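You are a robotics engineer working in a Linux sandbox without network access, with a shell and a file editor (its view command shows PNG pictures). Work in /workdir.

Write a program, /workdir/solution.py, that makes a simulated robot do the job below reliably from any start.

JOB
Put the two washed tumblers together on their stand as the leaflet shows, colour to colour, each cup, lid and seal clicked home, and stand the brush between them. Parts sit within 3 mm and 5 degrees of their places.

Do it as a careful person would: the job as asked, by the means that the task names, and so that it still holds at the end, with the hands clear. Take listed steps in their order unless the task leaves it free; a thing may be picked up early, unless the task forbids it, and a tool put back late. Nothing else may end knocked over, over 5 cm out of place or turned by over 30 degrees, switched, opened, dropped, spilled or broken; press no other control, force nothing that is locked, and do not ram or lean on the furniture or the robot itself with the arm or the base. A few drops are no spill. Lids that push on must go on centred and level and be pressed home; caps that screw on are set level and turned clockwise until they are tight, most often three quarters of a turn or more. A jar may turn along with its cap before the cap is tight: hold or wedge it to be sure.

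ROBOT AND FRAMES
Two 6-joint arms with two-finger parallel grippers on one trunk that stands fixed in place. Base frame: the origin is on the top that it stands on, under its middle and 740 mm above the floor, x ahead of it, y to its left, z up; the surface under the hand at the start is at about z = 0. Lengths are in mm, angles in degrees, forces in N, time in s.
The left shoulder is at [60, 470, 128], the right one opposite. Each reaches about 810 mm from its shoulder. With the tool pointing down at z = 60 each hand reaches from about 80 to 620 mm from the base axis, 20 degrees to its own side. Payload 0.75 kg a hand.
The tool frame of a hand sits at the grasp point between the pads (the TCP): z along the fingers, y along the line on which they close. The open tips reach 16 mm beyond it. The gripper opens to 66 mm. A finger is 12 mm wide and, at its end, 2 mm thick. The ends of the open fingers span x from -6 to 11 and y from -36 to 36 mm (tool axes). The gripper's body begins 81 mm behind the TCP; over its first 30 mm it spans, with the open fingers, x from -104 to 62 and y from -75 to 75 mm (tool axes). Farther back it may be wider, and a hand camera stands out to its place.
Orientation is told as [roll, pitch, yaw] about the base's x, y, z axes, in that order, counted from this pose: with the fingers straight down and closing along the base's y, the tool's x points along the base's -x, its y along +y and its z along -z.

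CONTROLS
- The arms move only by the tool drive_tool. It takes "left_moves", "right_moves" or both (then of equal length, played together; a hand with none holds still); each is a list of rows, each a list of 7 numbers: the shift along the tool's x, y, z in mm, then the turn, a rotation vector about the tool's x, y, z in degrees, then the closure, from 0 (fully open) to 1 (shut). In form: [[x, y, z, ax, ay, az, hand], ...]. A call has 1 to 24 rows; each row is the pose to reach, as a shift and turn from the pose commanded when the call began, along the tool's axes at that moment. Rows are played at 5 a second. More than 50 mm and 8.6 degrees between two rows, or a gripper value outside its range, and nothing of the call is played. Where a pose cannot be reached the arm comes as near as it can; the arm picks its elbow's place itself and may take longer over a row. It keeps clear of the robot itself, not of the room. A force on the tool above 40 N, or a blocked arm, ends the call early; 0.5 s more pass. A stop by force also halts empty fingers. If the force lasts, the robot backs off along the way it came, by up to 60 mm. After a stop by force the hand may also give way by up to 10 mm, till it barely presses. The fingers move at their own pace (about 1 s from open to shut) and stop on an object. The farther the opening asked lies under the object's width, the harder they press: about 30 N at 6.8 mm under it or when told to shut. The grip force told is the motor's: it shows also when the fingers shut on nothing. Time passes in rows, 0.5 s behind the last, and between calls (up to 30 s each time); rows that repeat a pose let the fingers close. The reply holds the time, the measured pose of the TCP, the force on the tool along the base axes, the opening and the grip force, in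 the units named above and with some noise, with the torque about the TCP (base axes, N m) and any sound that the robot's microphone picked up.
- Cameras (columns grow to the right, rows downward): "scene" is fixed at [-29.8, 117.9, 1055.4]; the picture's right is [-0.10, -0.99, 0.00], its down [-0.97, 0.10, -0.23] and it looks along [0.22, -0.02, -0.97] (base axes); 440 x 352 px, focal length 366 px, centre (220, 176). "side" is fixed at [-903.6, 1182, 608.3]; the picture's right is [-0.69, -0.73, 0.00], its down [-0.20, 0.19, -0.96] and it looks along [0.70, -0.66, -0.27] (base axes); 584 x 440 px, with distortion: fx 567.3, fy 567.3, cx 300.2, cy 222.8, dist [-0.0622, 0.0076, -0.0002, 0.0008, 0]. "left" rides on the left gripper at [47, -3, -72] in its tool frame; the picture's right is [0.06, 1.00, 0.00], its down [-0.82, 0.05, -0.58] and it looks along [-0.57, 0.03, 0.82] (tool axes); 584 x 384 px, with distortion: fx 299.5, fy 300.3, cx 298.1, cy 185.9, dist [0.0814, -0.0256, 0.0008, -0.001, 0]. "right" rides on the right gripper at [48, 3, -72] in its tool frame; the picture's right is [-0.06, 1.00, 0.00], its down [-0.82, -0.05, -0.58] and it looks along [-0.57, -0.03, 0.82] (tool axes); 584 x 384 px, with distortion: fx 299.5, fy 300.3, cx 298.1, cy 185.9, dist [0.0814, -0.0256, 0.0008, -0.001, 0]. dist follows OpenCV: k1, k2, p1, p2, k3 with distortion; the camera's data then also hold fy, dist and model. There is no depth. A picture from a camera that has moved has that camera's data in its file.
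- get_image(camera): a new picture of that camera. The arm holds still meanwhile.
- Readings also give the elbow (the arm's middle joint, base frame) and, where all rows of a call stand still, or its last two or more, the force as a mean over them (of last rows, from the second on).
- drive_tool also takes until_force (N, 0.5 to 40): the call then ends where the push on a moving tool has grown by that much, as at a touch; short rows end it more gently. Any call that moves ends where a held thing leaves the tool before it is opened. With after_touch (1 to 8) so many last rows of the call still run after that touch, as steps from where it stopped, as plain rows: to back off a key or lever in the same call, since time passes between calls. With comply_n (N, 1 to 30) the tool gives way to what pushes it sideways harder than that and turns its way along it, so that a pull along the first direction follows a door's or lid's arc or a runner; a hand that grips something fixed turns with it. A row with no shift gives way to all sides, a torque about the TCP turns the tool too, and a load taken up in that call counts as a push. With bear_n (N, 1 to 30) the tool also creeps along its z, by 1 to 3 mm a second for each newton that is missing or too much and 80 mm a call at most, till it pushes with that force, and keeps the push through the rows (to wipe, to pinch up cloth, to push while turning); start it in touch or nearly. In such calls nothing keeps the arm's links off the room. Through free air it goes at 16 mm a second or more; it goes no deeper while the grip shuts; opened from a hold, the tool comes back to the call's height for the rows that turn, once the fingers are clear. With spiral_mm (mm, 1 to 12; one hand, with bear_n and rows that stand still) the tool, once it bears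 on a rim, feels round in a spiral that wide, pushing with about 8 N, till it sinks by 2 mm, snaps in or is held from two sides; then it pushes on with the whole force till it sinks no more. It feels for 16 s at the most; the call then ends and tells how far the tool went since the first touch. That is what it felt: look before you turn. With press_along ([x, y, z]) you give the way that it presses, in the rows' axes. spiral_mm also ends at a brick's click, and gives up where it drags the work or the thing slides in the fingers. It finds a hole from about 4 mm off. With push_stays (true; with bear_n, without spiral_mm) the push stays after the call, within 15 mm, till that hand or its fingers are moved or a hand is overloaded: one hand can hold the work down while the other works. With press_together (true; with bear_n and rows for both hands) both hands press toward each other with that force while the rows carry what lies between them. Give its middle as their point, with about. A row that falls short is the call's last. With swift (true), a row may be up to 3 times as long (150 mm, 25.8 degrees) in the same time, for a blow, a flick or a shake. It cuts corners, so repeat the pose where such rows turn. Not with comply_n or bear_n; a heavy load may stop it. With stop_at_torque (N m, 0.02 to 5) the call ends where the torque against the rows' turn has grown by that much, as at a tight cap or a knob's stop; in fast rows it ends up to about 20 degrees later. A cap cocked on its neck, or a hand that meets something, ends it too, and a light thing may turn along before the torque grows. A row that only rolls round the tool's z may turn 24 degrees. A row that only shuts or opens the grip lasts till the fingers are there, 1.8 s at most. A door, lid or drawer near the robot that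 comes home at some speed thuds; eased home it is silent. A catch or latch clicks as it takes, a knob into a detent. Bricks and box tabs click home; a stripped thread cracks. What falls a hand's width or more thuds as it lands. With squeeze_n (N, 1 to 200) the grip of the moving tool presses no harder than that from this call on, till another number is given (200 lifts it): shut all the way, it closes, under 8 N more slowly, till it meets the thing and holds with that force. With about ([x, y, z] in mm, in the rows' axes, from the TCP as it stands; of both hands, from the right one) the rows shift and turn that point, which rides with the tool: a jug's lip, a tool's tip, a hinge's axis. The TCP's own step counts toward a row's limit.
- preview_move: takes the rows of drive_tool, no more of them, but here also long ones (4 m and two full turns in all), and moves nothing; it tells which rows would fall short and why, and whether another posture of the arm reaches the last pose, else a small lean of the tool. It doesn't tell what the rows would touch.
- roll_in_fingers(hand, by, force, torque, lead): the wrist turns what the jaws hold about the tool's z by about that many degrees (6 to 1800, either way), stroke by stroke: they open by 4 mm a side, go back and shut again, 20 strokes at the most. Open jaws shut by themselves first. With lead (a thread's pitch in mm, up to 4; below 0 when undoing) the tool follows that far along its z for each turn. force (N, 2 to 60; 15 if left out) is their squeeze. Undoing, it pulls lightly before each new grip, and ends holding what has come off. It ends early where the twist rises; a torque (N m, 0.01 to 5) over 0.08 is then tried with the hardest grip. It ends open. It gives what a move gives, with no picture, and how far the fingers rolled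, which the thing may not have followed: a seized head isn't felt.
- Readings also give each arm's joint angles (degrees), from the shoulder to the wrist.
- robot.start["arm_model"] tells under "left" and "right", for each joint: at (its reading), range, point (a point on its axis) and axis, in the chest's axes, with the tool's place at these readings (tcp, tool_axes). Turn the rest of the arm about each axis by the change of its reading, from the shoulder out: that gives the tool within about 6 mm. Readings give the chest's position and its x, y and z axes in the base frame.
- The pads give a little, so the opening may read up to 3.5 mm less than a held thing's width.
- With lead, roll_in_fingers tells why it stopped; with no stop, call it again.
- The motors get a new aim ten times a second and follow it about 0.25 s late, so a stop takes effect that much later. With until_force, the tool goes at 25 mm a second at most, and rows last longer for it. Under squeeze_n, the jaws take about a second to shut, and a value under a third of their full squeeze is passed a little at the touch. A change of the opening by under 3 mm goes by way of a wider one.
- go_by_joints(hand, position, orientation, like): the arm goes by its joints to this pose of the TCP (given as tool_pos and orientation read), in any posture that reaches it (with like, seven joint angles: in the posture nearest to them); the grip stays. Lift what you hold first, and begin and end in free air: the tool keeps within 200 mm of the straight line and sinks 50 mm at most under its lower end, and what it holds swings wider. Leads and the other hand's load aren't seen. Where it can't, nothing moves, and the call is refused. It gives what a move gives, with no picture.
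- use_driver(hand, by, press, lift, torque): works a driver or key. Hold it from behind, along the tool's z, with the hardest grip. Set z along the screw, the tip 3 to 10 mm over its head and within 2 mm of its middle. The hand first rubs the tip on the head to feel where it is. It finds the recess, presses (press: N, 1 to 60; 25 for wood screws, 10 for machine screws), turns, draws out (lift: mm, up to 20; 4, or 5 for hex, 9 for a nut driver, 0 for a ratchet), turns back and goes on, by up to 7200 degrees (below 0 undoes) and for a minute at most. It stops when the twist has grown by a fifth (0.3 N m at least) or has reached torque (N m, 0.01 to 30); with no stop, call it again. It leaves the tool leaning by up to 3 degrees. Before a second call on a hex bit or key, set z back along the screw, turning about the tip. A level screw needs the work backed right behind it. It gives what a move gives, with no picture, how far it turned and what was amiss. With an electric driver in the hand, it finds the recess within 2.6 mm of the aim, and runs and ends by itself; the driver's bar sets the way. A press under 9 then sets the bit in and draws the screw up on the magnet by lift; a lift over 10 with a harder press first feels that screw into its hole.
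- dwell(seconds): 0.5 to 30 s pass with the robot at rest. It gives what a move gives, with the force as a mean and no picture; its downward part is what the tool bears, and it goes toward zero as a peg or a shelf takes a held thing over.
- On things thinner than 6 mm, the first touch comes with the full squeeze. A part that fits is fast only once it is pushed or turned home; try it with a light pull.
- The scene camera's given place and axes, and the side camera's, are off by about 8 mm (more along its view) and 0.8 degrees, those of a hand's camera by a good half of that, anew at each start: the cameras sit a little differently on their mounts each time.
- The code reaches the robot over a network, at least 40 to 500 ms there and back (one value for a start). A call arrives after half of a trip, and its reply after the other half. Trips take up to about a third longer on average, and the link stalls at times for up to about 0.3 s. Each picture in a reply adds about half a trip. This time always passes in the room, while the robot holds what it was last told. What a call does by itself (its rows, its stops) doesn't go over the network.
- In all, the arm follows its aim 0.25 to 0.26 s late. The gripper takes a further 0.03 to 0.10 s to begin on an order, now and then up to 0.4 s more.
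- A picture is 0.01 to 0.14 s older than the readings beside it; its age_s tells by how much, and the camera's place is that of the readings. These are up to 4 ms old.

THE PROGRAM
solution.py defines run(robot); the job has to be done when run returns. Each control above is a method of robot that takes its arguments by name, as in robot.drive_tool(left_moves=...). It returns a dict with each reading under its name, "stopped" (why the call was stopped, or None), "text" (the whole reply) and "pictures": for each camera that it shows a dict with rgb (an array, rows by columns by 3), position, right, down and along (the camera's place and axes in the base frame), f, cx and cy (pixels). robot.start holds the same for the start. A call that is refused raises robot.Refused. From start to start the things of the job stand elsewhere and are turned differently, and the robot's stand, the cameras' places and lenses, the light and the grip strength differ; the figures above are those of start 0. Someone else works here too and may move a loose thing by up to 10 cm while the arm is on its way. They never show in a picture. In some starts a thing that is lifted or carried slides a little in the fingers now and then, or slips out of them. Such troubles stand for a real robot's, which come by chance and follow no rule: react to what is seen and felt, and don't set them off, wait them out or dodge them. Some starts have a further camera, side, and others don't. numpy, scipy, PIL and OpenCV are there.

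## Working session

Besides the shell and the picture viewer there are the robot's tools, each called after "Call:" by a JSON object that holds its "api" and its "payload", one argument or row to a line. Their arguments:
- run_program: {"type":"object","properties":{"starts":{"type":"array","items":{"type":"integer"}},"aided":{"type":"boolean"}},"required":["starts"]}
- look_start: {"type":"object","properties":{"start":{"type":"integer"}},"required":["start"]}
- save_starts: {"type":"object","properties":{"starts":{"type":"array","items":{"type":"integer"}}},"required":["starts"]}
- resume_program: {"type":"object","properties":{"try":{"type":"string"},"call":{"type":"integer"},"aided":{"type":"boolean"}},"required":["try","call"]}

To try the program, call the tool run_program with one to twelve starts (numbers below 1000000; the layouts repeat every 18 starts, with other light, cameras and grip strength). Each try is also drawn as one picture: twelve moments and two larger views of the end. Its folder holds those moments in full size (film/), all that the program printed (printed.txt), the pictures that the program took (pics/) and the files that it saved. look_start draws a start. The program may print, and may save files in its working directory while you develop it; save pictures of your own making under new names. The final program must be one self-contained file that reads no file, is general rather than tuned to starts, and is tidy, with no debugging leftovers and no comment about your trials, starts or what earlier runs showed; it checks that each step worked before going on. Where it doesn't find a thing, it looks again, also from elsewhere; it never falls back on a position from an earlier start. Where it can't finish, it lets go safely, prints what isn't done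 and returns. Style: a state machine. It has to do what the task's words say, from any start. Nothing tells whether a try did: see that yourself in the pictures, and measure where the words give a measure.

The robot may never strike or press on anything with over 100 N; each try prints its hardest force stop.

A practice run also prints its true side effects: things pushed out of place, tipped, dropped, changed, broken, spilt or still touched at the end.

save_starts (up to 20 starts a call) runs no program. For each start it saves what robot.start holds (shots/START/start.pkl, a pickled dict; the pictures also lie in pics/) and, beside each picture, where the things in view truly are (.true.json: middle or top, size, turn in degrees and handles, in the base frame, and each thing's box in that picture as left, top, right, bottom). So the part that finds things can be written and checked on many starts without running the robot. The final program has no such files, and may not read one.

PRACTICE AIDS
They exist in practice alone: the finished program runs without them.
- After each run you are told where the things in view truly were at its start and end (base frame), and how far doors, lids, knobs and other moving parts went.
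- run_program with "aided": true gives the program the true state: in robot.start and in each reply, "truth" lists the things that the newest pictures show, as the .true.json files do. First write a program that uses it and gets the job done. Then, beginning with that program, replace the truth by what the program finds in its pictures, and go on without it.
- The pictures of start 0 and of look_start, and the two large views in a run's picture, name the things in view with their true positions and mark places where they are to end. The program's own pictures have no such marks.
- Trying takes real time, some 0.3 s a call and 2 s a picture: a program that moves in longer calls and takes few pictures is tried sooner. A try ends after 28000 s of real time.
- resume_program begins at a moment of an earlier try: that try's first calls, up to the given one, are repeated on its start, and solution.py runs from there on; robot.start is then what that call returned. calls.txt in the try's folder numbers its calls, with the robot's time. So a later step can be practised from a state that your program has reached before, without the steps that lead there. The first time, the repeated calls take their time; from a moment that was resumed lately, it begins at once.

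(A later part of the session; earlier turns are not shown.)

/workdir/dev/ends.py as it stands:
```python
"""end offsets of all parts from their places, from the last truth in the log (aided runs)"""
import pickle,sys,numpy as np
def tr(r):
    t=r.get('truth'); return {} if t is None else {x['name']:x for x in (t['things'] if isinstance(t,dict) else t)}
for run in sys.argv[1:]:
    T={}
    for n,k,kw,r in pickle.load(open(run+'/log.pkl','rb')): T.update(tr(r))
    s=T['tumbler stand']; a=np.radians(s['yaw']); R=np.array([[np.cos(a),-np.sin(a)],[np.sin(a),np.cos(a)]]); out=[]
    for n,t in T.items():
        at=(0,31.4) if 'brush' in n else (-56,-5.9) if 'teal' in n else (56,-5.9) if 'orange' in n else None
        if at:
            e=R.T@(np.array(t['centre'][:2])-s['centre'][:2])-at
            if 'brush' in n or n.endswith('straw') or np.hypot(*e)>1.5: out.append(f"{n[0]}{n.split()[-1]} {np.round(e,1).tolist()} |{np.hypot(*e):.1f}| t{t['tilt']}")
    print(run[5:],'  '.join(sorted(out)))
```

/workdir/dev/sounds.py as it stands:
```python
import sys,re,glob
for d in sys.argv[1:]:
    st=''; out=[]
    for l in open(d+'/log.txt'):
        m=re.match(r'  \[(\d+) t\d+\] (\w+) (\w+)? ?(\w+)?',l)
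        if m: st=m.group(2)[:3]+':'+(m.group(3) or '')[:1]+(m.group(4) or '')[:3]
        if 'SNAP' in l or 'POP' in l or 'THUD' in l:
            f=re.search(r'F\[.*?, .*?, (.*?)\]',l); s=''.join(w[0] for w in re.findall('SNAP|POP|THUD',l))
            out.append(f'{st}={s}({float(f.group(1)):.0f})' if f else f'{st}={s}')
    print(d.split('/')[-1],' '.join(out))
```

Call:
{"api": "run_program", "payload": {
  "starts": [72,73,74,75,76,77,78,79,80,81,82,83],
  "aided": true
}}

```text
start 72: the program ran to its end; ended at 615 s after 394 calls; force stops 0; side effects: none; picture: runs/029_start72/film.png
truly, at the start (base frame, mm): tumbler stand middle [353.0, 73.0, 29.0], turned -50.0 degrees; teal silicone boot middle [298.0, -89.0, 15.0], turned -76.0 degrees; teal straw middle [210.0, -365.0, 18.0], turned -122.0 degrees; orange silicone boot middle [132.0, 203.0, 15.0], turned -135.0 degrees; orange straw middle [257.0, -291.0, 18.0], turned -122.0 degrees; straw brush middle [250.0, -338.0, 19.0], turned -122.0 degrees; teal tumbler middle [428.0, 236.0, 53.0], turned -112.0 degrees; teal tumbler lid middle [247.0, 300.0, 11.0], turned -123.0 degrees; teal straw seal middle [336.0, 431.0, 10.0], turned -68.0 degrees; orange tumbler middle [494.0, 338.0, 53.0], turned 115.0 degrees; orange tumbler lid middle [430.0, -142.0, 11.0], turned -68.0 degrees; orange straw seal middle [354.0, -186.0, 10.0], turned -101.0 degrees; straw rest middle [233.0, -328.0, 10.0], turned -122.0 degrees
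truly, at the end (base frame, mm): tumbler stand middle [353.0, 74.0, 29.0], turned -50.0 degrees; teal silicone boot middle [313.0, 113.0, 27.0], turned -64.0 degrees; teal straw middle [313.0, 113.0, 106.0], turned -14.0 degrees; orange silicone boot middle [384.0, 28.0, 27.0], turned -115.0 degrees; orange straw middle [384.0, 29.0, 106.0], turned 15.0 degrees; straw brush middle [378.0, 94.0, 99.0], turned -58.0 degrees; teal tumbler middle [313.0, 113.0, 69.0], turned -135.0 degrees; teal tumbler lid middle [313.0, 113.0, 123.0], turned -144.0 degrees; teal straw seal middle [313.0, 113.0, 136.0], turned -117.0 degrees; orange tumbler middle [384.0, 28.0, 69.0], turned 66.0 degrees; orange tumbler lid middle [384.0, 28.0, 123.0], turned -55.0 degrees; orange straw seal middle [384.0, 28.0, 136.0], turned -87.0 degrees; straw rest middle [233.0, -328.0, 10.0], turned -122.0 degrees
[394 finish] All parts are in their places.
[394 finish] cpu 81 clock 614.8 looks 95

start 73: the program ran to its end; ended at 594 s after 404 calls; force stops 0; side effects: none; picture: runs/029_start73/film.png
truly, at the start (base frame, mm): tumbler stand middle [316.0, 58.0, 29.0], turned -94.0 degrees; teal silicone boot middle [131.0, -65.0, 15.0], turned 16.0 degrees; teal straw middle [270.0, -390.0, 18.0], turned -72.0 degrees; orange silicone boot middle [434.0, -24.0, 15.0], turned -132.0 degrees; orange straw middle [242.0, -306.0, 18.0], turned -72.0 degrees; straw brush middle [274.0, -341.0, 19.0], turned -72.0 degrees; teal tumbler middle [438.0, 196.0, 53.0], turned -122.0 degrees; teal tumbler lid middle [176.0, 207.0, 11.0], turned -137.0 degrees; teal straw seal middle [358.0, 336.0, 10.0], turned 15.0 degrees; orange tumbler middle [459.0, 291.0, 53.0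], turned -91.0 degrees; orange tumbler lid middle [408.0, -189.0, 11.0], turned 67.0 degrees; orange straw seal middle [346.0, -102.0, 10.0], turned -141.0 degrees; leaflet middle [613.0, 54.0, 133.0], turned -91.0 degrees; straw rest middle [256.0, -348.0, 10.0], turned -72.0 degrees
truly, at the end (base frame, mm): tumbler stand middle [316.0, 58.0, 29.0], turned -94.0 degrees; teal silicone boot middle [315.0, 115.0, 27.0], turned 43.0 degrees; teal straw middle [315.0, 114.0, 106.0], turned -31.0 degrees; orange silicone boot middle [307.0, 3.0, 27.0], turned -120.0 degrees; orange straw middle [307.0, 2.0, 106.0], turned 6.0 degrees; straw brush middle [348.0, 55.0, 99.0], turned 11.0 degrees; teal tumbler middle [315.0, 115.0, 69.0], turned -121.0 degrees; teal tumbler lid middle [315.0, 115.0, 123.0], turned -124.0 degrees; teal straw seal middle [315.0, 115.0, 136.0], turned -12.0 degrees; orange tumbler middle [307.0, 3.0, 69.0], turned -127.0 degrees; orange tumbler lid middle [307.0, 3.0, 123.0], turned 77.0 degrees; orange straw seal middle [307.0, 3.0, 136.0], turned -144.0 degrees; straw rest middle [256.0, -348.0, 10.0], turned -72.0 degrees
[404 finish] All parts are in their places.
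[404 finish] cpu 86 clock 593.6 looks 97

start 74: the program ran to its end; ended at 539 s after 381 calls; force stops 0; side effects: none; picture: runs/029_start74/film.png
truly, at the start (base frame, mm): tumbler stand middle [341.0, -94.0, 29.0], turned -83.0 degrees; teal silicone boot middle [176.0, -191.0, 15.0], turned 94.0 degrees; teal straw middle [350.0, -470.0, 18.0], turned -69.0 degrees; orange silicone boot middle [473.0, -89.0, 15.0], turned 58.0 degrees; orange straw middle [318.0, -388.0, 18.0], turned -69.0 degrees; straw brush middle [351.0, -421.0, 19.0], turned -69.0 degrees; teal tumbler middle [464.0, 44.0, 53.0], turned -105.0 degrees; teal tumbler lid middle [162.0, 142.0, 11.0], turned 127.0 degrees; teal straw seal middle [483.0, 251.0, 10.0], turned -101.0 degrees; orange tumbler middle [334.0, 124.0, 53.0], turned -77.0 degrees; orange tumbler lid middle [400.0, -266.0, 11.0], turned -86.0 degrees; orange straw seal middle [282.0, -256.0, 10.0], turned -47.0 degrees; leaflet middle [624.0, -70.0, 133.0], turned -90.0 degrees; straw rest middle [334.0, -429.0, 10.0], turned -69.0 degrees
truly, at the end (base frame, mm): tumbler stand middle [341.0, -94.0, 29.0], turned -83.0 degrees; teal silicone boot middle [328.0, -39.0, 27.0], turned 117.0 degrees; teal straw middle [328.0, -38.0, 106.0], turned -89.0 degrees; orange silicone boot middle [343.0, -149.0, 27.0], turned 52.0 degrees; orange straw middle [343.0, -150.0, 106.0], turned -73.0 degrees; straw brush middle [372.0, -91.0, 99.0], turned 25.0 degrees; teal tumbler middle [328.0, -39.0, 69.0], turned -123.0 degrees; teal tumbler lid middle [328.0, -39.0, 123.0], turned 136.0 degrees; teal straw seal middle [328.0, -39.0, 136.0], turned -131.0 degrees; orange tumbler middle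 [343.0, -149.0, 69.0], turned -93.0 degrees; orange tumbler lid middle [343.0, -149.0, 123.0], turned -75.0 degrees; orange straw seal middle [343.0, -149.0, 136.0], turned -23.0 degrees; straw rest middle [334.0, -429.0, 10.0], turned -69.0 degrees
[381 finish] All parts are in their places.
[381 finish] cpu 78 clock 538.9 looks 94

start 75: the program ran to its end; ended at 620 s after 422 calls; force stops 0; side effects: none; picture: runs/029_start75/film.png
truly, at the start (base frame, mm): tumbler stand middle [366.0, -106.0, 29.0], turned -90.0 degrees; teal silicone boot middle [474.0, -108.0, 15.0], turned -2.0 degrees; teal straw middle [360.0, -507.0, 18.0], turned -78.0 degrees; orange silicone boot middle [270.0, 22.0, 15.0], turned -95.0 degrees; orange straw middle [341.0, -421.0, 18.0], turned -78.0 degrees; straw brush middle [369.0, -459.0, 19.0], turned -78.0 degrees; teal tumbler middle [453.0, 48.0, 53.0], turned -78.0 degrees; teal tumbler lid middle [229.0, 192.0, 11.0], turned -86.0 degrees; teal straw seal middle [355.0, 295.0, 10.0], turned -100.0 degrees; orange tumbler middle [479.0, 160.0, 53.0], turned 64.0 degrees; orange tumbler lid middle [443.0, -304.0, 11.0], turned -102.0 degrees; orange straw seal middle [285.0, -304.0, 10.0], turned -99.0 degrees; leaflet middle [627.0, -139.0, 133.0], turned -89.0 degrees
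truly, at the end (base frame, mm): tumbler stand middle [366.0, -106.0, 29.0], turned -90.0 degrees; teal silicone boot middle [360.0, -48.0, 27.0], turned 43.0 degrees; teal straw middle [360.0, -48.0, 106.0], turned -89.0 degrees; orange silicone boot middle [360.0, -161.0, 27.0], turned -124.0 degrees; orange straw middle [360.0, -161.0, 106.0], turned -89.0 degrees; straw brush middle [397.0, -105.0, 99.0], turned 13.0 degrees; teal tumbler middle [360.0, -48.0, 69.0], turned -92.0 degrees; teal tumbler lid middle [360.0, -48.0, 123.0], turned -93.0 degrees; teal straw seal middle [360.0, -48.0, 136.0], turned -132.0 degrees; orange tumbler middle [360.0, -161.0, 69.0], turned -10.0 degrees; orange tumbler lid middle [360.0, -161.0, 123.0], turned -82.0 degrees; orange straw seal middle [360.0, -161.0, 136.0], turned -86.0 degrees; straw rest middle [351.0, -466.0, 10.0], turned -78.0 degrees
[422 finish] All parts are in their places.
[422 finish] cpu 85 clock 620.2 looks 98

start 76: the program ran to its end; ended at 648 s after 389 calls; force stops 0; side effects: none; picture: runs/029_start76/film.png
truly, at the start (base frame, mm): tumbler stand middle [312.0, -128.0, 29.0], turned -24.0 degrees; teal silicone boot middle [125.0, -285.0, 15.0], turned 172.0 degrees; teal straw middle [315.0, -511.0, 18.0], turned -52.0 degrees; orange silicone boot middle [120.0, -192.0, 15.0], turned -33.0 degrees; orange straw middle [261.0, -441.0, 18.0], turned -52.0 degrees; straw brush middle [303.0, -464.0, 19.0], turned -52.0 degrees; teal tumbler middle [335.0, 38.0, 53.0], turned -85.0 degrees; teal tumbler lid middle [215.0, 151.0, 11.0], turned 11.0 degrees; teal straw seal middle [231.0, 287.0, 10.0], turned -108.0 degrees; orange tumbler middle [376.0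, 184.0, 53.0], turned -70.0 degrees; orange tumbler lid middle [385.0, -328.0, 11.0], turned -94.0 degrees; orange straw seal middle [262.0, -335.0, 10.0], turned -97.0 degrees; leaflet middle [558.0, -109.0, 133.0], turned -93.0 degrees; straw rest middle [288.0, -476.0, 10.0], turned -52.0 degrees
truly, at the end (base frame, mm): tumbler stand middle [312.0, -128.0, 29.0], turned -24.0 degrees; teal silicone boot middle [259.0, -110.0, 27.0], turned 152.0 degrees; teal straw middle [260.0, -109.0, 106.0], turned -75.0 degrees; orange silicone boot middle [360.0, -155.0, 27.0], turned -25.0 degrees; orange straw middle [360.0, -155.0, 106.0], turned 16.0 degrees; straw brush middle [325.0, -99.0, 99.0], turned -148.0 degrees; teal tumbler middle [259.0, -110.0, 69.0], turned -80.0 degrees; teal tumbler lid middle [259.0, -110.0, 123.0], turned -5.0 degrees; teal straw seal middle [259.0, -110.0, 136.0], turned -136.0 degrees; orange tumbler middle [360.0, -155.0, 69.0], turned -126.0 degrees; orange tumbler lid middle [360.0, -155.0, 123.0], turned -10.0 degrees; orange straw seal middle [360.0, -155.0, 136.0], turned -84.0 degrees; straw rest middle [287.0, -475.0, 10.0], turned -52.0 degrees
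[389 finish] All parts are in their places.
[389 finish] cpu 87 clock 647.7 looks 101

start 77: the program ran to its end; ended at 688 s after 447 calls; force stops 0; side effects: none; picture: runs/029_start77/film.png
truly, at the start (base frame, mm): tumbler stand middle [352.0, -117.0, 29.0], turned 0.0 degrees; teal silicone boot middle [166.0, 22.0, 15.0], turned 12.0 degrees; teal straw middle [294.0, -453.0, 18.0], turned -120.0 degrees; orange silicone boot middle [200.0, 247.0, 15.0], turned -120.0 degrees; orange straw middle [338.0, -377.0, 18.0], turned -120.0 degrees; straw brush middle [333.0, -424.0, 19.0], turned -120.0 degrees; teal tumbler middle [309.0, 9.0, 53.0], turned -108.0 degrees; teal tumbler lid middle [393.0, 102.0, 11.0], turned 115.0 degrees; teal straw seal middle [304.0, 140.0, 10.0], turned 73.0 degrees; orange tumbler middle [495.0, 209.0, 53.0], turned -62.0 degrees; orange tumbler lid middle [414.0, -269.0, 11.0], turned -88.0 degrees; orange straw seal middle [270.0, -269.0, 10.0], turned -82.0 degrees; leaflet middle [587.0, -75.0, 133.0], turned -90.0 degrees; straw rest middle [316.0, -415.0, 10.0], turned -120.0 degrees
truly, at the end (base frame, mm): tumbler stand middle [352.0, -118.0, 29.0], turned -1.0 degrees; teal silicone boot middle [296.0, -124.0, 27.0], turned -7.0 degrees; teal straw middle [297.0, -124.0, 106.0], turned -1.0 degrees; orange silicone boot middle [408.0, -125.0, 27.0], turned -31.0 degrees; orange straw middle [407.0, -124.0, 106.0], turned 14.0 degrees; straw brush middle [351.0, -87.0, 99.0], turned -140.0 degrees; teal tumbler middle [296.0, -124.0, 69.0], turned -117.0 degrees; teal tumbler lid middle [296.0, -124.0, 123.0], turned 118.0 degrees; teal straw seal middle [296.0, -124.0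, 136.0], turned 69.0 degrees; orange tumbler middle [408.0, -125.0, 69.0], turned -50.0 degrees; orange tumbler lid middle [408.0, -125.0, 123.0], turned -89.0 degrees; orange straw seal middle [408.0, -125.0, 136.0], turned -80.0 degrees; straw rest middle [315.0, -417.0, 10.0], turned -120.0 degrees
[85 insert] insert (orange boot): it does not go in
[85 withdraw] withdraw (orange boot): the left hand cannot reach its goal
[85 withdraw] withdraw (orange boot): the left hand cannot reach its goal
[85 withdraw] withdraw (orange boot): the left hand cannot reach its goal
[85 withdraw] withdraw (orange boot): the left hand cannot reach its goal
[85 withdraw] withdraw (orange boot): the left hand cannot reach its goal
[85 withdraw] withdraw (orange boot): the left hand cannot reach its goal
[85 withdraw] withdraw (orange boot): the left hand cannot reach its goal
[447 finish] All parts are in their places.
[447 finish] cpu 114 clock 688.5 looks 103

start 78: the program ran to its end; ended at 651 s after 393 calls; force stops 0; side effects: none; picture: runs/029_start78/film.png
truly, at the start (base frame, mm): tumbler stand middle [282.0, -56.0, 29.0], turned 83.0 degrees; teal silicone boot middle [151.0, -254.0, 15.0], turned 86.0 degrees; teal straw middle [312.0, -445.0, 18.0], turned -59.0 degrees; orange silicone boot middle [96.0, 127.0, 15.0], turned 59.0 degrees; orange straw middle [266.0, -370.0, 18.0], turned -59.0 degrees; straw brush middle [305.0, -397.0, 19.0], turned -59.0 degrees; teal tumbler middle [285.0, 183.0, 53.0], turned -122.0 degrees; teal tumbler lid middle [155.0, 256.0, 11.0], turned -86.0 degrees; teal straw seal middle [188.0, 384.0, 10.0], turned 137.0 degrees; orange tumbler middle [315.0, 285.0, 53.0], turned -71.0 degrees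; orange tumbler lid middle [319.0, -259.0, 11.0], turned -73.0 degrees; orange straw seal middle [234.0, -237.0, 10.0], turned -96.0 degrees; leaflet middle [487.0, 8.0, 133.0], turned -92.0 degrees; straw rest middle [289.0, -408.0, 10.0], turned -59.0 degrees
truly, at the end (base frame, mm): tumbler stand middle [282.0, -56.0, 29.0], turned 83.0 degrees; teal silicone boot middle [281.0, -114.0, 27.0], turned 107.0 degrees; teal straw middle [281.0, -114.0, 106.0], turned -90.0 degrees; orange silicone boot middle [294.0, -2.0, 27.0], turned 43.0 degrees; orange straw middle [295.0, -1.0, 106.0], turned -45.0 degrees; straw brush middle [251.0, -53.0, 99.0], turned -93.0 degrees; teal tumbler middle [281.0, -114.0, 69.0], turned -142.0 degrees; teal tumbler lid middle [281.0, -114.0, 123.0], turned 14.0 degrees; teal straw seal middle [281.0, -114.0, 136.0], turned -178.0 degrees; orange tumbler middle [294.0, -2.0, 69.0], turned -98.0 degrees; orange tumbler lid middle [294.0, -2.0, 123.0], turned -77.0 degrees; orange straw seal middle [294.0, -2.0, 136.0], turned -62.0 degrees; straw rest middle [289.0, -408.0, 10.0], turned -59.0 degrees
[105 lift] lift (orange cup): stopped in row 4 (left hand): the held thing left the tool; the commanded pose is now the measured one
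[232 approach] approach (teal seal): it is not where it was
[393 finish] All parts are in their places.
[393 finish] cpu 101 clock 651.1 looks 102

start 79: the program ran to its end; ended at 688 s after 394 calls; force stops 0; side effects: none; picture: runs/029_start79/film.png
truly, at the start (base frame, mm): tumbler stand middle [298.0, -117.0, 29.0], turned -93.0 degrees; teal silicone boot middle [148.0, -237.0, 15.0], turned 152.0 degrees; teal straw middle [332.0, -520.0, 18.0], turned -97.0 degrees; orange silicone boot middle [446.0, 235.0, 15.0], turned 136.0 degrees; orange straw middle [343.0, -433.0, 18.0], turned -97.0 degrees; straw brush middle [357.0, -478.0, 19.0], turned -97.0 degrees; teal tumbler middle [283.0, 70.0, 53.0], turned -86.0 degrees; teal tumbler lid middle [180.0, 50.0, 11.0], turned -116.0 degrees; teal straw seal middle [290.0, 229.0, 10.0], turned 38.0 degrees; orange tumbler middle [485.0, 120.0, 53.0], turned -87.0 degrees; orange tumbler lid middle [373.0, -330.0, 11.0], turned -98.0 degrees; orange straw seal middle [402.0, -246.0, 10.0], turned -81.0 degrees; leaflet middle [540.0, -148.0, 133.0], turned -92.0 degrees; straw rest middle [338.0, -477.0, 10.0], turned -97.0 degrees
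truly, at the end (base frame, mm): tumbler stand middle [298.0, -117.0, 29.0], turned -93.0 degrees; teal silicone boot middle [294.0, -60.0, 27.0], turned 151.0 degrees; teal straw middle [294.0, -61.0, 106.0], turned -104.0 degrees; orange silicone boot middle [290.0, -171.0, 27.0], turned -180.0 degrees; orange straw middle [290.0, -170.0, 106.0], turned 30.0 degrees; straw brush middle [330.0, -118.0, 99.0], turned 9.0 degrees; teal tumbler middle [294.0, -60.0, 69.0], turned -96.0 degrees; teal tumbler lid middle [294.0, -60.0, 123.0], turned -131.0 degrees; teal straw seal middle [294.0, -60.0, 136.0], turned -8.0 degrees; orange tumbler middle [290.0, -171.0, 69.0], turned -112.0 degrees; orange tumbler lid middle [290.0, -171.0, 123.0], turned -88.0 degrees; orange straw seal middle [290.0, -171.0, 136.0], turned 152.0 degrees; straw rest middle [336.0, -475.0, 10.0], turned -97.0 degrees; leaflet middle [540.0, -148.0, 133.0], turned -92.0 degrees
[394 finish] All parts are in their places.
[394 finish] cpu 80 clock 687.4 looks 95

start 80: the program ran to its end; ended at 870 s after 446 calls; force stops 0; side effects: none; picture: runs/029_start80/film.png
truly, at the start (base frame, mm): tumbler stand middle [377.0, -158.0, 29.0], turned -172.0 degrees; teal silicone boot middle [150.0, -266.0, 15.0], turned 137.0 degrees; teal straw middle [272.0, -455.0, 18.0], turned -104.0 degrees; orange silicone boot middle [62.0, 127.0, 15.0], turned -26.0 degrees; orange straw middle [293.0, -370.0, 18.0], turned -104.0 degrees; straw brush middle [301.0, -417.0, 19.0], turned -104.0 degrees; teal tumbler middle [449.0, 33.0, 53.0], turned -104.0 degrees; teal tumbler lid middle [285.0, 168.0, 11.0], turned -49.0 degrees; teal straw seal middle [321.0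, 284.0, 10.0], turned -110.0 degrees; orange tumbler middle [402.0, 136.0, 53.0], turned -31.0 degrees; orange tumbler lid middle [439.0, -284.0, 11.0], turned -103.0 degrees; orange straw seal middle [347.0, -266.0, 10.0], turned -56.0 degrees; leaflet middle [607.0, -104.0, 133.0], turned -87.0 degrees; straw rest middle [283.0, -413.0, 10.0], turned -104.0 degrees
truly, at the end (base frame, mm): tumbler stand middle [377.0, -157.0, 29.0], turned -172.0 degrees; teal silicone boot middle [433.0, -143.0, 27.0], turned 131.0 degrees; teal straw middle [433.0, -143.0, 106.0], turned -106.0 degrees; orange silicone boot middle [322.0, -159.0, 27.0], turned -142.0 degrees; orange straw middle [322.0, -158.0, 106.0], turned -60.0 degrees; straw brush middle [381.0, -188.0, 99.0], turned -20.0 degrees; teal tumbler middle [433.0, -143.0, 69.0], turned -104.0 degrees; teal tumbler lid middle [433.0, -143.0, 123.0], turned -74.0 degrees; teal straw seal middle [433.0, -143.0, 136.0], turned 159.0 degrees; orange tumbler middle [322.0, -159.0, 69.0], turned -54.0 degrees; orange tumbler lid middle [322.0, -159.0, 123.0], turned -104.0 degrees; orange straw seal middle [322.0, -159.0, 136.0], turned 32.0 degrees; straw rest middle [282.0, -413.0, 10.0], turned -104.0 degrees
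[446 finish] All parts are in their places.
[446 finish] cpu 92 clock 869.9 looks 105

start 81: the program ran to its end; ended at 583 s after 418 calls; force stops 0; side effects: none; picture: runs/029_start81/film.png
truly, at the start (base frame, mm): tumbler stand middle [363.0, -80.0, 29.0], turned -76.0 degrees; teal silicone boot middle [428.0, -518.0, 15.0], turned 137.0 degrees; teal straw middle [324.0, -442.0, 18.0], turned -81.0 degrees; orange silicone boot middle [177.0, -24.0, 15.0], turned -64.0 degrees; orange straw middle [311.0, -355.0, 18.0], turned -81.0 degrees; straw brush middle [336.0, -395.0, 19.0], turned -81.0 degrees; teal tumbler middle [445.0, 148.0, 53.0], turned -7.0 degrees; teal tumbler lid middle [253.0, 187.0, 11.0], turned 73.0 degrees; teal straw seal middle [360.0, 279.0, 10.0], turned -89.0 degrees; orange tumbler middle [458.0, 234.0, 53.0], turned -77.0 degrees; orange tumbler lid middle [455.0, -284.0, 11.0], turned -131.0 degrees; orange straw seal middle [361.0, -247.0, 10.0], turned -53.0 degrees; leaflet middle [611.0, -59.0, 133.0], turned -90.0 degrees; straw rest middle [318.0, -399.0, 10.0], turned -81.0 degrees
truly, at the end (base frame, mm): tumbler stand middle [364.0, -80.0, 29.0], turned -76.0 degrees; teal silicone boot middle [344.0, -27.0, 27.0], turned 168.0 degrees; teal straw middle [344.0, -26.0, 106.0], turned -89.0 degrees; orange silicone boot middle [371.0, -136.0, 27.0], turned -90.0 degrees; orange straw middle [372.0, -136.0, 106.0], turned -74.0 degrees; straw brush middle [394.0, -72.0, 99.0], turned -91.0 degrees; teal tumbler middle [344.0, -27.0, 69.0], turned 1.0 degrees; teal tumbler lid middle [344.0, -27.0, 123.0], turned 61.0 degrees; teal straw seal middle [344.0, -27.0, 136.0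], turned -114.0 degrees; orange tumbler middle [371.0, -136.0, 69.0], turned -98.0 degrees; orange tumbler lid middle [371.0, -136.0, 123.0], turned -56.0 degrees; orange straw seal middle [371.0, -136.0, 136.0], turned -42.0 degrees; straw rest middle [317.0, -399.0, 10.0], turned -81.0 degrees
[133 insert] insert (orange cup): it does not go in
[418 finish] All parts are in their places.
[418 finish] cpu 85 clock 583.2 looks 100

start 82: the program ran to its end; ended at 818 s after 444 calls; force stops 0; side effects: none; picture: runs/029_start82/film.png
truly, at the start (base frame, mm): tumbler stand middle [309.0, -110.0, 29.0], turned 36.0 degrees; teal silicone boot middle [148.0, -319.0, 15.0], turned 32.0 degrees; teal straw middle [345.0, -491.0, 18.0], turned -97.0 degrees; orange silicone boot middle [117.0, -147.0, 15.0], turned -133.0 degrees; orange straw middle [356.0, -403.0, 18.0], turned -97.0 degrees; straw brush middle [369.0, -448.0, 19.0], turned -97.0 degrees; teal tumbler middle [352.0, 47.0, 53.0], turned -110.0 degrees; teal tumbler lid middle [144.0, 159.0, 11.0], turned 152.0 degrees; teal straw seal middle [248.0, 232.0, 10.0], turned 147.0 degrees; orange tumbler middle [418.0, 186.0, 53.0], turned 167.0 degrees; orange tumbler lid middle [384.0, -272.0, 11.0], turned -71.0 degrees; orange straw seal middle [251.0, -321.0, 10.0], turned -145.0 degrees; leaflet middle [565.0, -122.0, 133.0], turned -92.0 degrees; straw rest middle [350.0, -447.0, 10.0], turned -97.0 degrees
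truly, at the end (base frame, mm): tumbler stand middle [310.0, -110.0, 29.0], turned 36.0 degrees; teal silicone boot middle [269.0, -148.0, 27.0], turned 35.0 degrees; teal straw middle [269.0, -148.0, 106.0], turned -46.0 degrees; orange silicone boot middle [358.0, -82.0, 27.0], turned -174.0 degrees; orange straw middle [359.0, -82.0, 106.0], turned 30.0 degrees; straw brush middle [292.0, -84.0, 99.0], turned -105.0 degrees; teal tumbler middle [269.0, -148.0, 69.0], turned -108.0 degrees; teal tumbler lid middle [269.0, -148.0, 123.0], turned 127.0 degrees; teal straw seal middle [269.0, -148.0, 136.0], turned -116.0 degrees; orange tumbler middle [358.0, -82.0, 69.0], turned 154.0 degrees; orange tumbler lid middle [358.0, -82.0, 123.0], turned -49.0 degrees; orange straw seal middle [358.0, -82.0, 136.0], turned -131.0 degrees; straw rest middle [350.0, -447.0, 10.0], turned -97.0 degrees
[119 carry] carry (orange cup): stopped in row 13 (left hand): the held thing left the tool; the commanded pose is now the measured one
[145 lift] lift (orange cup): stopped in row 4 (left hand): the held thing left the tool; the commanded pose is now the measured one
[343 aim] aim (teal straw): it has swung in the fingers
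[444 finish] All parts are in their places.
[444 finish] cpu 136 clock 817.6 looks 113

start 83: the program ran to its end; ended at 593 s after 367 calls; force stops 0; side effects: none; picture: runs/029_start83/film.png
truly, at the start (base frame, mm): tumbler stand middle [390.0, -56.0, 29.0], turned 69.0 degrees; teal silicone boot middle [219.0, -62.0, 15.0], turned -12.0 degrees; teal straw middle [271.0, -447.0, 18.0], turned -92.0 degrees; orange silicone boot middle [235.0, -155.0, 15.0], turned 100.0 degrees; orange straw middle [274.0, -359.0, 18.0], turned -92.0 degrees; straw brush middle [291.0, -403.0, 19.0], turned -92.0 degrees; teal tumbler middle [351.0, 133.0, 53.0], turned -88.0 degrees; teal tumbler lid middle [204.0, 129.0, 11.0], turned -86.0 degrees; orange tumbler middle [465.0, 226.0, 53.0], turned 156.0 degrees; orange tumbler lid middle [427.0, -231.0, 11.0], turned -111.0 degrees; orange straw seal middle [323.0, -271.0, 10.0], turned -84.0 degrees; leaflet middle [595.0, -59.0, 133.0], turned -92.0 degrees; straw rest middle [272.0, -403.0, 10.0], turned -92.0 degrees
truly, at the end (base frame, mm): tumbler stand middle [391.0, -56.0, 29.0], turned 69.0 degrees; teal silicone boot middle [377.0, -111.0, 27.0], turned 3.0 degrees; teal straw middle [377.0, -111.0, 106.0], turned -90.0 degrees; orange silicone boot middle [416.0, -6.0, 27.0], turned 82.0 degrees; orange straw middle [416.0, -6.0, 106.0], turned -60.0 degrees; straw brush middle [363.0, -44.0, 99.0], turned -108.0 degrees; teal tumbler middle [377.0, -111.0, 69.0], turned -110.0 degrees; teal tumbler lid middle [377.0, -111.0, 123.0], turned -122.0 degrees; teal straw seal middle [377.0, -111.0, 136.0], turned 138.0 degrees; orange tumbler middle [416.0, -6.0, 69.0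], turned 132.0 degrees; orange tumbler lid middle [416.0, -6.0, 123.0], turned -96.0 degrees; orange straw seal middle [416.0, -6.0, 136.0], turned -69.0 degrees; straw rest middle [272.0, -403.0, 10.0], turned -92.0 degrees
[367 finish] All parts are in their places.
[367 finish] cpu 81 clock 592.7 looks 94
```

```bash
cd /workdir; python3 dev/ends.py runs/029_* | sed 's/  [to]\(lid\|seal\|tumbler\) [^|]*|[0-9.]*| t0//g'; python3 dev/sounds.py runs/029_* | awk '{s=gsub(/=S/,"=S"); p=gsub(/P\(/,"P("); print $1,s-p}' | tr '\n' ' '; echo; awk '/prepare orange boot/{f=1} f{print} /prepare teal cup/{if(f) exit}' runs/029_start77/log.txt | cut -c1-200 | head -110
```

```text
029_start72 ostraw [-1.6, 0.7] |1.8| t0  sbrush [0.7, 0.6] |1.0| t0  tstraw [0.4, 0.3] |0.5| t0
029_start73 ostraw [0.5, 0.8] |1.0| t0  sbrush [0.8, 0.7] |1.1| t0  tstraw [0.2, 1.0] |1.0| t0
029_start74 oboot [-1.2, 1.2] |1.7| t0  ostraw [-0.2, 1.1] |1.1| t0  sbrush [0.8, -0.3] |0.8| t0  tstraw [-1.2, -0.2] |1.2| t0
029_start75 ostraw [-1.0, -0.1] |1.0| t0  sbrush [-1.0, -0.4] |1.1| t0  tboot [-2.0, -0.1] |2.0| t0  tstraw [-2.0, -0.1] |2.0| t0
029_start76 ostraw [-1.2, 0.8] |1.4| t0  sbrush [0.1, 0.4] |0.4| t0  tstraw [0.8, 2.1] |2.2| t0
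029_start77 ostraw [-0.9, 0.9] |1.2| t0  sbrush [-1.5, -0.4] |1.6| t0  tstraw [1.1, -1.1] |1.5| t0
029_start78 ostraw [0.2, -0.3] |0.3| t0  sbrush [-0.8, -0.3] |0.8| t0  tboot [-1.7, -0.2] |1.7| t0  tstraw [-1.7, -0.2] |1.7| t0
029_start79 oboot [-1.7, 0.7] |1.8| t0  ostraw [-2.7, 0.7] |2.7| t0  sbrush [-0.7, 0.6] |0.9| t0  tstraw [0.3, -1.0] |1.1| t1
029_start80 ostraw [-1.4, -0.8] |1.6| t1  sbrush [0.4, -0.1] |0.4| t0  tstraw [-1.4, -0.2] |1.4| t0
029_start81 ostraw [0.3, 0.1] |0.3| t0  sbrush [-0.5, -0.4] |0.6| t0  tstraw [-1.2, -0.4] |1.3| t0
029_start82 ostraw [0.1, -0.2] |0.3| t0  sbrush [0.7, 0.2] |0.8| t0  tstraw [0.5, -0.7] |0.9| t0
029_start83 ostraw [-0.4, 0.5] |0.6| t0  sbrush [1.2, -1.0] |1.5| t0  tstraw [-0.4, -0.7] |0.8| t0
029_start72 6 029_start73 6 029_start74 6 029_start75 6 029_start76 6 029_start77 6 029_start78 6 029_start79 6 029_start80 6 029_start81 6 029_start82 6 029_start83 6 
  [49 t85] prepare orange boot 
  [49 t85] approach orange boot left lean 28 tips 17 cost 17 spot None
    look 18 left 0.2s oboo:99[-4,2,0]
  [52 t93] grasp orange boot 
      #53 t95 l z50.9 F[-0.3, -0.6, 0.9] w66.0 true [200, 247, 15] t0  
      #54 t96 l z50.4 F[-0.3, 0.4, 0.0] w66.0 true [200, 247, 15] t0  
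      #55 t97 l z48.6 F[-0.9, -0.5, 0.3] w66.0 true [200, 247, 15] t0  
      #56 t98 l z59.3 F[0.5, -0.5, -2.3] w66.0 true [200, 247, 15] t0  
      #57 t99 l z54.3 F[0.5, 0.1, 1.0] w66.0 true [200, 247, 15] t0  
      #58 t100 l z51.8 F[0.7, 0.0, 0.2] w66.0 true [200, 247, 15] t0  
      #59 t101 l z31.9 F[1.0, 0.6, 0.9] w66.0 true [200, 247, 15] t0  
      #60 t102 l z30.6 F[-0.4, -0.5, -0.8] w66.0 true [200, 247, 15] t0  
      #61 t103 l z29.7 F[1.6, -0.8, 0.9] w66.0 true [200, 247, 15] t0  
      #62 t104 l z39.4 F[-0.6, -0.3, -1.9] w66.0 true [200, 247, 15] t0  
      #63 t105 l z34.2 F[0.9, 0.1, 1.7] w66.0 true [200, 247, 15] t0  
      #64 t106 l z33.7 F[0.9, -0.1, 2.7] w57.3 true [200, 247, 15] t0  
  [64 t106] lift orange boot pad off [-0.69  0.36  1.09]
      #65 t108 l z66.3 F[-0.8, -0.7, -1.8] w57.3 true [199, 249, 48] t0  
  [65 t108] carry orange boot 
  [69 t122] aim orange boot 
    look 19 right 0.4s sta:91[0,4,5] tboo:95[0,3,0] oboo:83[0,3,1] tlid:93[-2,4,0] olid:87[1,3,0]
    look 20 left 0.2s oboo:94[0,2,1]
      #72 t125 l z62.5 F[4.0, -6.6, -1.2] w57.3 true [407, -123, 40] t1 rel [-1, 0, 13]  
    look 21 right 0.3s sta:92[0,4,5] tboo:97[0,3,0] oboo:82[0,4,2] olid:88[1,3,0]
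    look 22 left 0.3s sta:69[0,4,5] oboo:96[0,4,1] olid:100[1,3,0]
      #75 t127 l z57.0 F[3.5, -6.6, -0.4] w57.3 true [407, -123, 34] t1 rel [-1, 0, 7]  
      #76 t128 l z69.7 F[1.1, -1.2, -2.2] w57.3 true [408, -121, 47] t0 rel [0, 2, 20]  
      #77 t129 l z55.5 F[3.4, -6.6, -0.6] w57.3 true [407, -121, 33] t1 rel [-1, 2, 6]  
      #78 t130 l z72.2 F[-3.4, 5.6, -1.2] w57.3 true [407, -121, 50] t0 rel [-1, 1, 23]  
      #79 t132 l z49.9 F[0.7, -1.8, 7.3] w57.3 true [407, -121, 27] t1 rel [-1, 1, 0]  
      #80 t133 l z69.9 F[-3.6, 5.2, 0.0] w57.3 true [406, -122, 47] t1 rel [-1, 0, 20]  
      #81 t134 l z63.1 F[2.5, -2.8, 0.5] w57.3 true [408, -123, 40] t1 rel [1, -1, 13]  
  [81 t134] insert orange boot est [-0.11  0.09 14.62] axis [ 0.06 -0.84] true [1, -1, 13]
      #82 t135 l z60.6 F[0.9, -2.3, 0.6] w57.3 true [409, -124, 38] t1 rel [2, -2, 11]  
      #83 t136 l z61.6 F[-1.9, 3.4, -1.2] w57.3 true [409, -125, 39] t0 rel [2, -3, 12]  
      #84 t136 l z60.6 F[-0.2, 0.6, 7.8] w57.3 true [409, -124, 38] t1 rel [2, -2, 11]  
      #85 t137 l z60.4 F[0.2, 0.3, 10.2] w57.3 true [409, -124, 38] t1 rel [1, -2, 11]  
!! insert (orange boot): it does not go in
  [85 t137] recover orange boot 
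  [85 t137] withdraw orange boot 
!! withdraw (orange boot): the left hand cannot reach its goal
  [85 t137] recover orange boot 
  [85 t137] withdraw orange boot 
!! withdraw (orange boot): the left hand cannot reach its goal
  [85 t137] recover orange boot 
  [85 t137] withdraw orange boot 
!! withdraw (orange boot): the left hand cannot reach its goal
  [85 t137] recover orange boot 
  [85 t137] withdraw orange boot 
!! withdraw (orange boot): the left hand cannot reach its goal
  [85 t137] recover orange boot 
  [85 t137] withdraw orange boot 
!! withdraw (orange boot): the left hand cannot reach its goal
  [85 t137] recover orange boot 
  [85 t137] withdraw orange boot 
!! withdraw (orange boot): the left hand cannot reach its goal
  [85 t137] recover orange boot 
  [85 t137] withdraw orange boot 
!! withdraw (orange boot): the left hand cannot reach its goal
  [85 t137] recover orange boot 
  [85 t137] let_go orange boot 
  [88 t140] withdraw orange boot 
  [89 t142] choose orange boot 
  [89 t142] hunt orange boot 
    look 23 left 0.3s oboo:MISS[1,2,-16] olid:96[1,3,0]
    HUNT 23 left 6s true [409, -124, 31] t9 | *[409, -120, 32] t9p s66 c1 | [408, -119, 34] t173p s32 c1 | [408, -119, 27] t0 s-64 c0
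    look 24 right 0.2s sta:81[-1,4,5] tboo:95[-1,4,0] oboo:MISS[1,2,-16] olid:90[1,3,0]
    HUNT 24 right 6s true [409, -124, 31] t9 | *[409, -119, 32] t10p s72 c2 | [409, -120, 32] t9p s68 c2 | [409, -120, 33] t172p s33 c1
    look 25 left 0.4s tboo:99[-1,4,0] oboo:MISS[0,5,1] olid:98[1,3,0] osea:96[1,3,-1]
    HUNT 25 left 6s true [409, -124, 31] t9 | *[409, -119, 32] t10p s132 c3 | [409, -120, 32] t9p s126 c3 | [408, -120, 33] t172p s56 c2
    HUNT 26 right 0s true [409, -124, 31] t9 | *[409, -119, 32] t10p s132 c3 | [409, -120, 32] t9p s126 c3 | [408, -120, 33] t172p s56 c2
    look 27 right 0.3s sta:69[-1,3,5] tboo:86[-1,4,0] oboo:MISS[0,5,1] tcup:97[-1,3,-1] olid:77[1,3,0] osea:97[1,3,-1]
    HUNT 27 right 6s true [409, -124, 31] t9 | *[409, -119, 32] t10p s131 c3 | [409, -120, 32] t9p s131 c4 | [409, -120, 32] t9p s127 c3
    ADOPTED orange boot at [ 409. -120.   32.] tilt 9 err [1. 1. 1.] true z31.0 t9
  [96 t168] prepare orange boot 
  [97 t181] approach orange boot right lean 10 tips 17 cost 5 spot None
    look 28 right 0.3s sta:81[-1,3,5] oboo:96[0,4,1] tcup:100[-1,3,-1] tlid:95[-2,4,0] tsea:95[-2,3,0]
  [100 t188] grasp orange boot 
      #101 t190 r z71.6 F[0.1, 0.7, 0.8] w66.0 true [409, -124, 31] t9  
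      #102 t190 r z68.8 F[-1.0, -1.7, -0.5] w66.0 true [409, -124, 31] t9  
      #103 t192 r z77.5 F[0.2, 0.4, -1.8] w66.0 true [409, -124, 31] t9  
      #104 t193 r z72.8 F[-0.1, -0.8, 0.5] w66.0 true [409, -124, 31] t9  
      #105 t194 r z71.0 F[-0.8, -0.4, 1.4] w66.0 true [409, -124, 31] t9  
      #106 t196 r z47.6 F[-0.1, 0.5, 1.6] w66.0 true [409, -124, 31] t9  
      #107 t198 r z47.3 F[1.1, 0.5, 6.0] w57.6 true [407, -124, 30] t6  
  [107 t198] lift orange boot pad off [-1.32 -0.54 -1.38]
      #108 t199 r z80.8 F[-0.9, 0.3, -2.2] w57.6 true [405, -125, 63] t6  
  [108 t199] carry orange boot 
  [110 t207] aim orange boot 
    look 29 left 0.4s sta:75[0,5,5] tboo:96[0,3,0] oboo:88[-1,4,1] tcup:80[-1,4,-1] olid:75[1,3,0] osea:95[1,3,-1] ostr:98[2,2,0] bru:95[2,2,0]
    look 30 right 0.3s sta:82[0,5,5] oboo:89[0,5,1] tcup:100[-1,4,-1] tlid:97[-2,4,0] tsea:85[-2,3,0]
      #113 t209 r z67.0 F[-3.2, -2.3, -1.1] w57.6 true [410, -125, 49] t0 rel [2, 1, 22]  
    look 31 left 0.3s sta:72[0,5,5] tboo:94[0,3,0] oboo:92[0,4,1] tcup:98[-1,4,-1] olid:79[1,3,0] osea:98[1,3,-1] ostr:93[2,2,0] bru:95[2,2,0]
    look 32 right 0.3s sta:84[0,5,5] oboo:89[-1,5,1] tcup:98[-1,4,-1] tlid:96[-2,4,0] tsea:90[-2,3,0]
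      #116 t211 r z60.2 F[0.0, -0.7, 0.4] w57.6 true [407, -123, 43] t0 rel [-1, 3, 16]  
      #117 t212 r z56.7 F[-0.5, 0.3, -0.3] w57.6 true [405, -127, 39] t1 rel [-3, -1, 12]  
      #118 t214 r z69.6 F[1.5, 0.6, 0.2] w57.6 true [407, -124, 52] t0 rel [-1, 2, 25]  
      #119 t215 r z63.9 F[-0.7, 0.1, 1.3] w57.6 true [407, -124, 46] t1 rel [-1, 2, 19]  
      #120 t216 r z62.7 F[-0.2, 1.2, 1.3] w57.6 true [407, -124, 45] t1 rel [-1, 2, 18]  
      #121 t216 r z62.2 F[0.2, 0.0, 0.1] w57.6 true [407, -124, 45] t1 rel [-1, 2, 18]  
  [121 t216] insert orange boot est [-0.6  -0.4  17.91] axis [-0.13 -0.28] true [-1, 2, 18]
      #122 t217 r z59.2 F[-0.1, 0.5, 0.3] w57.6 true [408, -124, 41] t1 rel [0, 2, 14]  
      #123 t218 r z56.9 F[1.1, 0.2, 0.7] w57.6 true [408, -124, 39] t1 rel [0, 2, 12]  
      #124 t219 r z53.6 F[0.4, 0.7, 1.7] w57.6 true [407, -124, 36] t1 rel [-1, 2, 9]  
      #125 t220 r z50.3 F[0.6, 0.0, 0.0] w57.6 true [407, -125, 33] t1 rel [-1, 1, 6]  
      #126 t220 r z47.2 F[0.5, 0.3, 1.2] w57.6 true [407, -125, 29] t1 rel [-1, 1, 2]  
      #127 t221 r z44.9 F[0.2, 0.4, 6.6] w57.6 true [407, -125, 27] t1 rel [-1, 1, 0]  
      #128 t222 r z44.7 F[-1.5, -2.5, 13.4] w57.6 true [407, -125, 27] t0 rel [-1, 1, 0]  
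  [128 t222] release orange boot est [ 0.14 -0.92  0.44] axis [-0.15 -0.77] true [-1, 1, 0]
      #129 t223 r z44.7 F[0.3, 1.8, 1.0] w57.6 true [407, -125, 27] t0  
```

```bash
cd /workdir && awk '/carry orange cup/{f=1} f{print} /prepare teal lid/{if(f) exit}' runs/029_start81/log.txt | cut -c1-200 | head -60
```

```text
  [114 t168] carry orange cup 
  [117 t182] aim orange cup 
    look 33 right 0.3s sta:73[-2,-2,5] oboo:90[-1,-2,0] ocup:98[-1,-3,0] tsea:86[1,-1,0] osea:100[-2,-3,-1]
    look 34 left 0.4s ocup:79[-1,-2,0] osea:93[-2,-3,0] tstr:95[-2,-4,1] ostr:97[-3,-4,1] bru:69[-2,-4,0]
      #120 t184 l z147.4 F[3.9, -6.7, -0.2] w56.8 true [370, -134, 95] t2 rel [-1, 2, 26]  
    look 35 right 0.3s sta:81[-2,-2,5] oboo:88[-2,-2,0] ocup:99[-2,-2,0] tsea:79[0,0,0] osea:100[-2,-3,0]
    look 36 left 0.4s ocup:85[-2,-2,0] osea:88[-2,-3,0] tstr:90[-2,-4,1] ostr:96[-3,-4,1] bru:55[-2,-4,0]
      #123 t186 l z145.4 F[4.0, -7.3, 0.7] w56.8 true [370, -134, 93] t1 rel [-1, 2, 24]  
      #124 t186 l z156.5 F[-2.5, 6.6, -2.3] w56.8 true [371, -137, 104] t1 rel [0, -1, 35]  
      #125 t188 l z148.1 F[2.4, -2.3, 0.7] w56.8 true [371, -136, 96] t1 rel [0, 0, 27]  
      #126 t189 l z159.0 F[2.8, -5.5, -0.7] w56.8 true [371, -137, 107] t0 rel [0, -1, 38]  
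      #127 t190 l z154.4 F[0.0, -1.3, -2.9] w56.8 true [371, -135, 102] t1 rel [0, 1, 33]  
      #128 t191 l z153.2 F[4.1, -5.5, 0.6] w56.8 true [371, -136, 101] t1 rel [0, 0, 32]  
      #129 t191 l z149.2 F[4.3, -7.1, -0.2] w56.8 true [371, -136, 97] t1 rel [0, 0, 28]  
  [129 t191] insert orange cup est [-0.25  0.1  27.9 ] axis [ 0.12 -0.27] true [0, 0, 28]
      #130 t192 l z142.5 F[2.8, -6.4, -1.4] w56.8 true [371, -136, 90] t1 rel [0, 0, 21]  
      #131 t193 l z143.3 F[0.9, -2.7, -0.8] w56.8 true [370, -136, 91] t1 rel [-1, 0, 22]  
      #132 t194 l z140.9 F[-0.2, -1.2, -0.3] w56.8 true [370, -136, 89] t1 rel [-1, 0, 20]  
      #133 t195 l z140.1 F[2.8, -3.6, -0.2] w56.8 true [370, -136, 88] t1 rel [0, -1, 19]  
!! insert (orange cup): it does not go in
  [133 t195] recover orange cup 
  [133 t195] withdraw orange cup 
  [134 t196] carry orange cup 
  [135 t197] aim orange cup 
    look 37 right 0.3s sta:83[-2,-2,5] oboo:94[-1,-3,0] ocup:97[-1,-3,0] tsea:83[0,0,0] osea:98[-2,-3,0]
    look 38 left 0.3s ocup:84[-2,-3,1] osea:95[-2,-3,0] tstr:93[-2,-4,1] ostr:100[-3,-3,1] bru:75[-2,-4,0]
      #138 t200 l z157.4 F[3.6, -6.9, -0.4] w56.8 true [371, -136, 105] t0 rel [1, -1, 36]  
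    look 39 right 0.4s sta:81[-2,-1,5] oboo:94[-1,-3,0] ocup:100[-2,-3,0] tsea:76[0,0,0] osea:98[-2,-2,0]
    look 40 left 0.4s ocup:90[-2,-2,0] osea:95[-2,-2,0] tstr:93[-2,-4,1] ostr:98[-3,-3,1] bru:67[-2,-3,0]
      #141 t202 l z151.2 F[2.8, -7.6, 0.1] w56.8 true [370, -136, 99] t0 rel [0, -1, 30]  
      #142 t202 l z151.3 F[4.6, -7.0, -0.1] w56.8 true [370, -136, 99] t0 rel [0, -1, 30]  
      #143 t203 l z151.5 F[4.4, -6.7, 0.2] w56.8 true [370, -136, 99] t0 rel [0, -1, 30]  
      #144 t204 l z151.7 F[3.6, -6.9, -0.4] w56.8 true [370, -136, 99] t0 rel [0, -1, 30]  
      #145 t205 l z150.3 F[3.3, -7.9, -0.7] w56.8 true [370, -135, 98] t0 rel [0, 0, 29]  
      #146 t206 l z151.6 F[1.2, -0.8, -1.7] w56.8 true [370, -135, 99] t1 rel [0, 0, 30]  
      #147 t206 l z150.1 F[1.7, -3.0, -2.1] w56.8 true [370, -134, 98] t1 rel [0, 1, 29]  
      #148 t207 l z151.0 F[0.5, -0.7, -0.5] w56.8 true [371, -135, 99] t0 rel [1, 0, 30]  
  [148 t207] insert orange cup est [-0.09  0.28 29.86] axis [-0.16  0.06] true [1, 0, 30]
      #149 t208 l z147.1 F[2.2, -5.6, -0.4] w56.8 true [370, -136, 95] t0 rel [0, -1, 26]  
      #150 t209 l z139.4 F[3.8, -6.7, -0.7] w56.8 true [370, -135, 87] t1 rel [0, 0, 18]  
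      #151 t210 l z129.1 F[3.6, -7.7, -0.2] w56.8 true [371, -135, 77] t1 rel [1, 0, 8]  
      #152 t211 l z127.0 F[4.3, -6.5, -1.1] w56.8 true [371, -135, 75] t1 rel [0, 0, 6]  
      #153 t212 l z122.4 F[3.6, -7.0, -0.2] w56.8 true [371, -135, 70] t1 rel [0, 0, 1]  
      #154 t213 l z122.0 F[3.0, -5.8, 0.8] w56.8 true [371, -136, 70] t0 rel [0, -1, 1]  
      #155 t214 l z121.9 F[2.4, -5.1, 0.9] w56.8 true [371, -136, 70] t0 rel [0, -1, 1]  
      #156 t214 l z121.1 F[4.3, -7.4, 3.6] w56.8 true [371, -135, 69] t0 rel [0, 0, 0]  SNAP
  [156 t214] release orange cup est [-0.45 -0.02  0.06] axis [-0.22  0.3 ] true [0, 0, 0]
      #157 t215 l z122.8 F[-1.2, 3.1, -2.6] w56.8 true [370, -135, 70] t1  
      #158 t216 l z123.9 F[2.0, -4.2, 1.0] w66.0 true [371, -135, 69] t0  
      #159 t218 l z163.9 F[-3.0, 6.3, -1.2] w66.0 true [371, -135, 69] t0  
  [159 t218] check orange cup 
    look 41 right 0.3s sta:85[-2,-2,5] oboo:89[-2,-3,0] ocup:93[-2,-3,0] tsea:79[0,0,0] osea:100[-2,-2,0]
    look 42 left 0.4s ocup:83[-2,-2,-1] osea:93[-2,-2,0] tstr:95[-2,-4,1] ostr:99[-3,-3,1] bru:61[-2,-4,0]
  [161 t218] choose orange cup true [0, 0, 0] home True doubted []
  [161 t218] prepare teal lid 
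```

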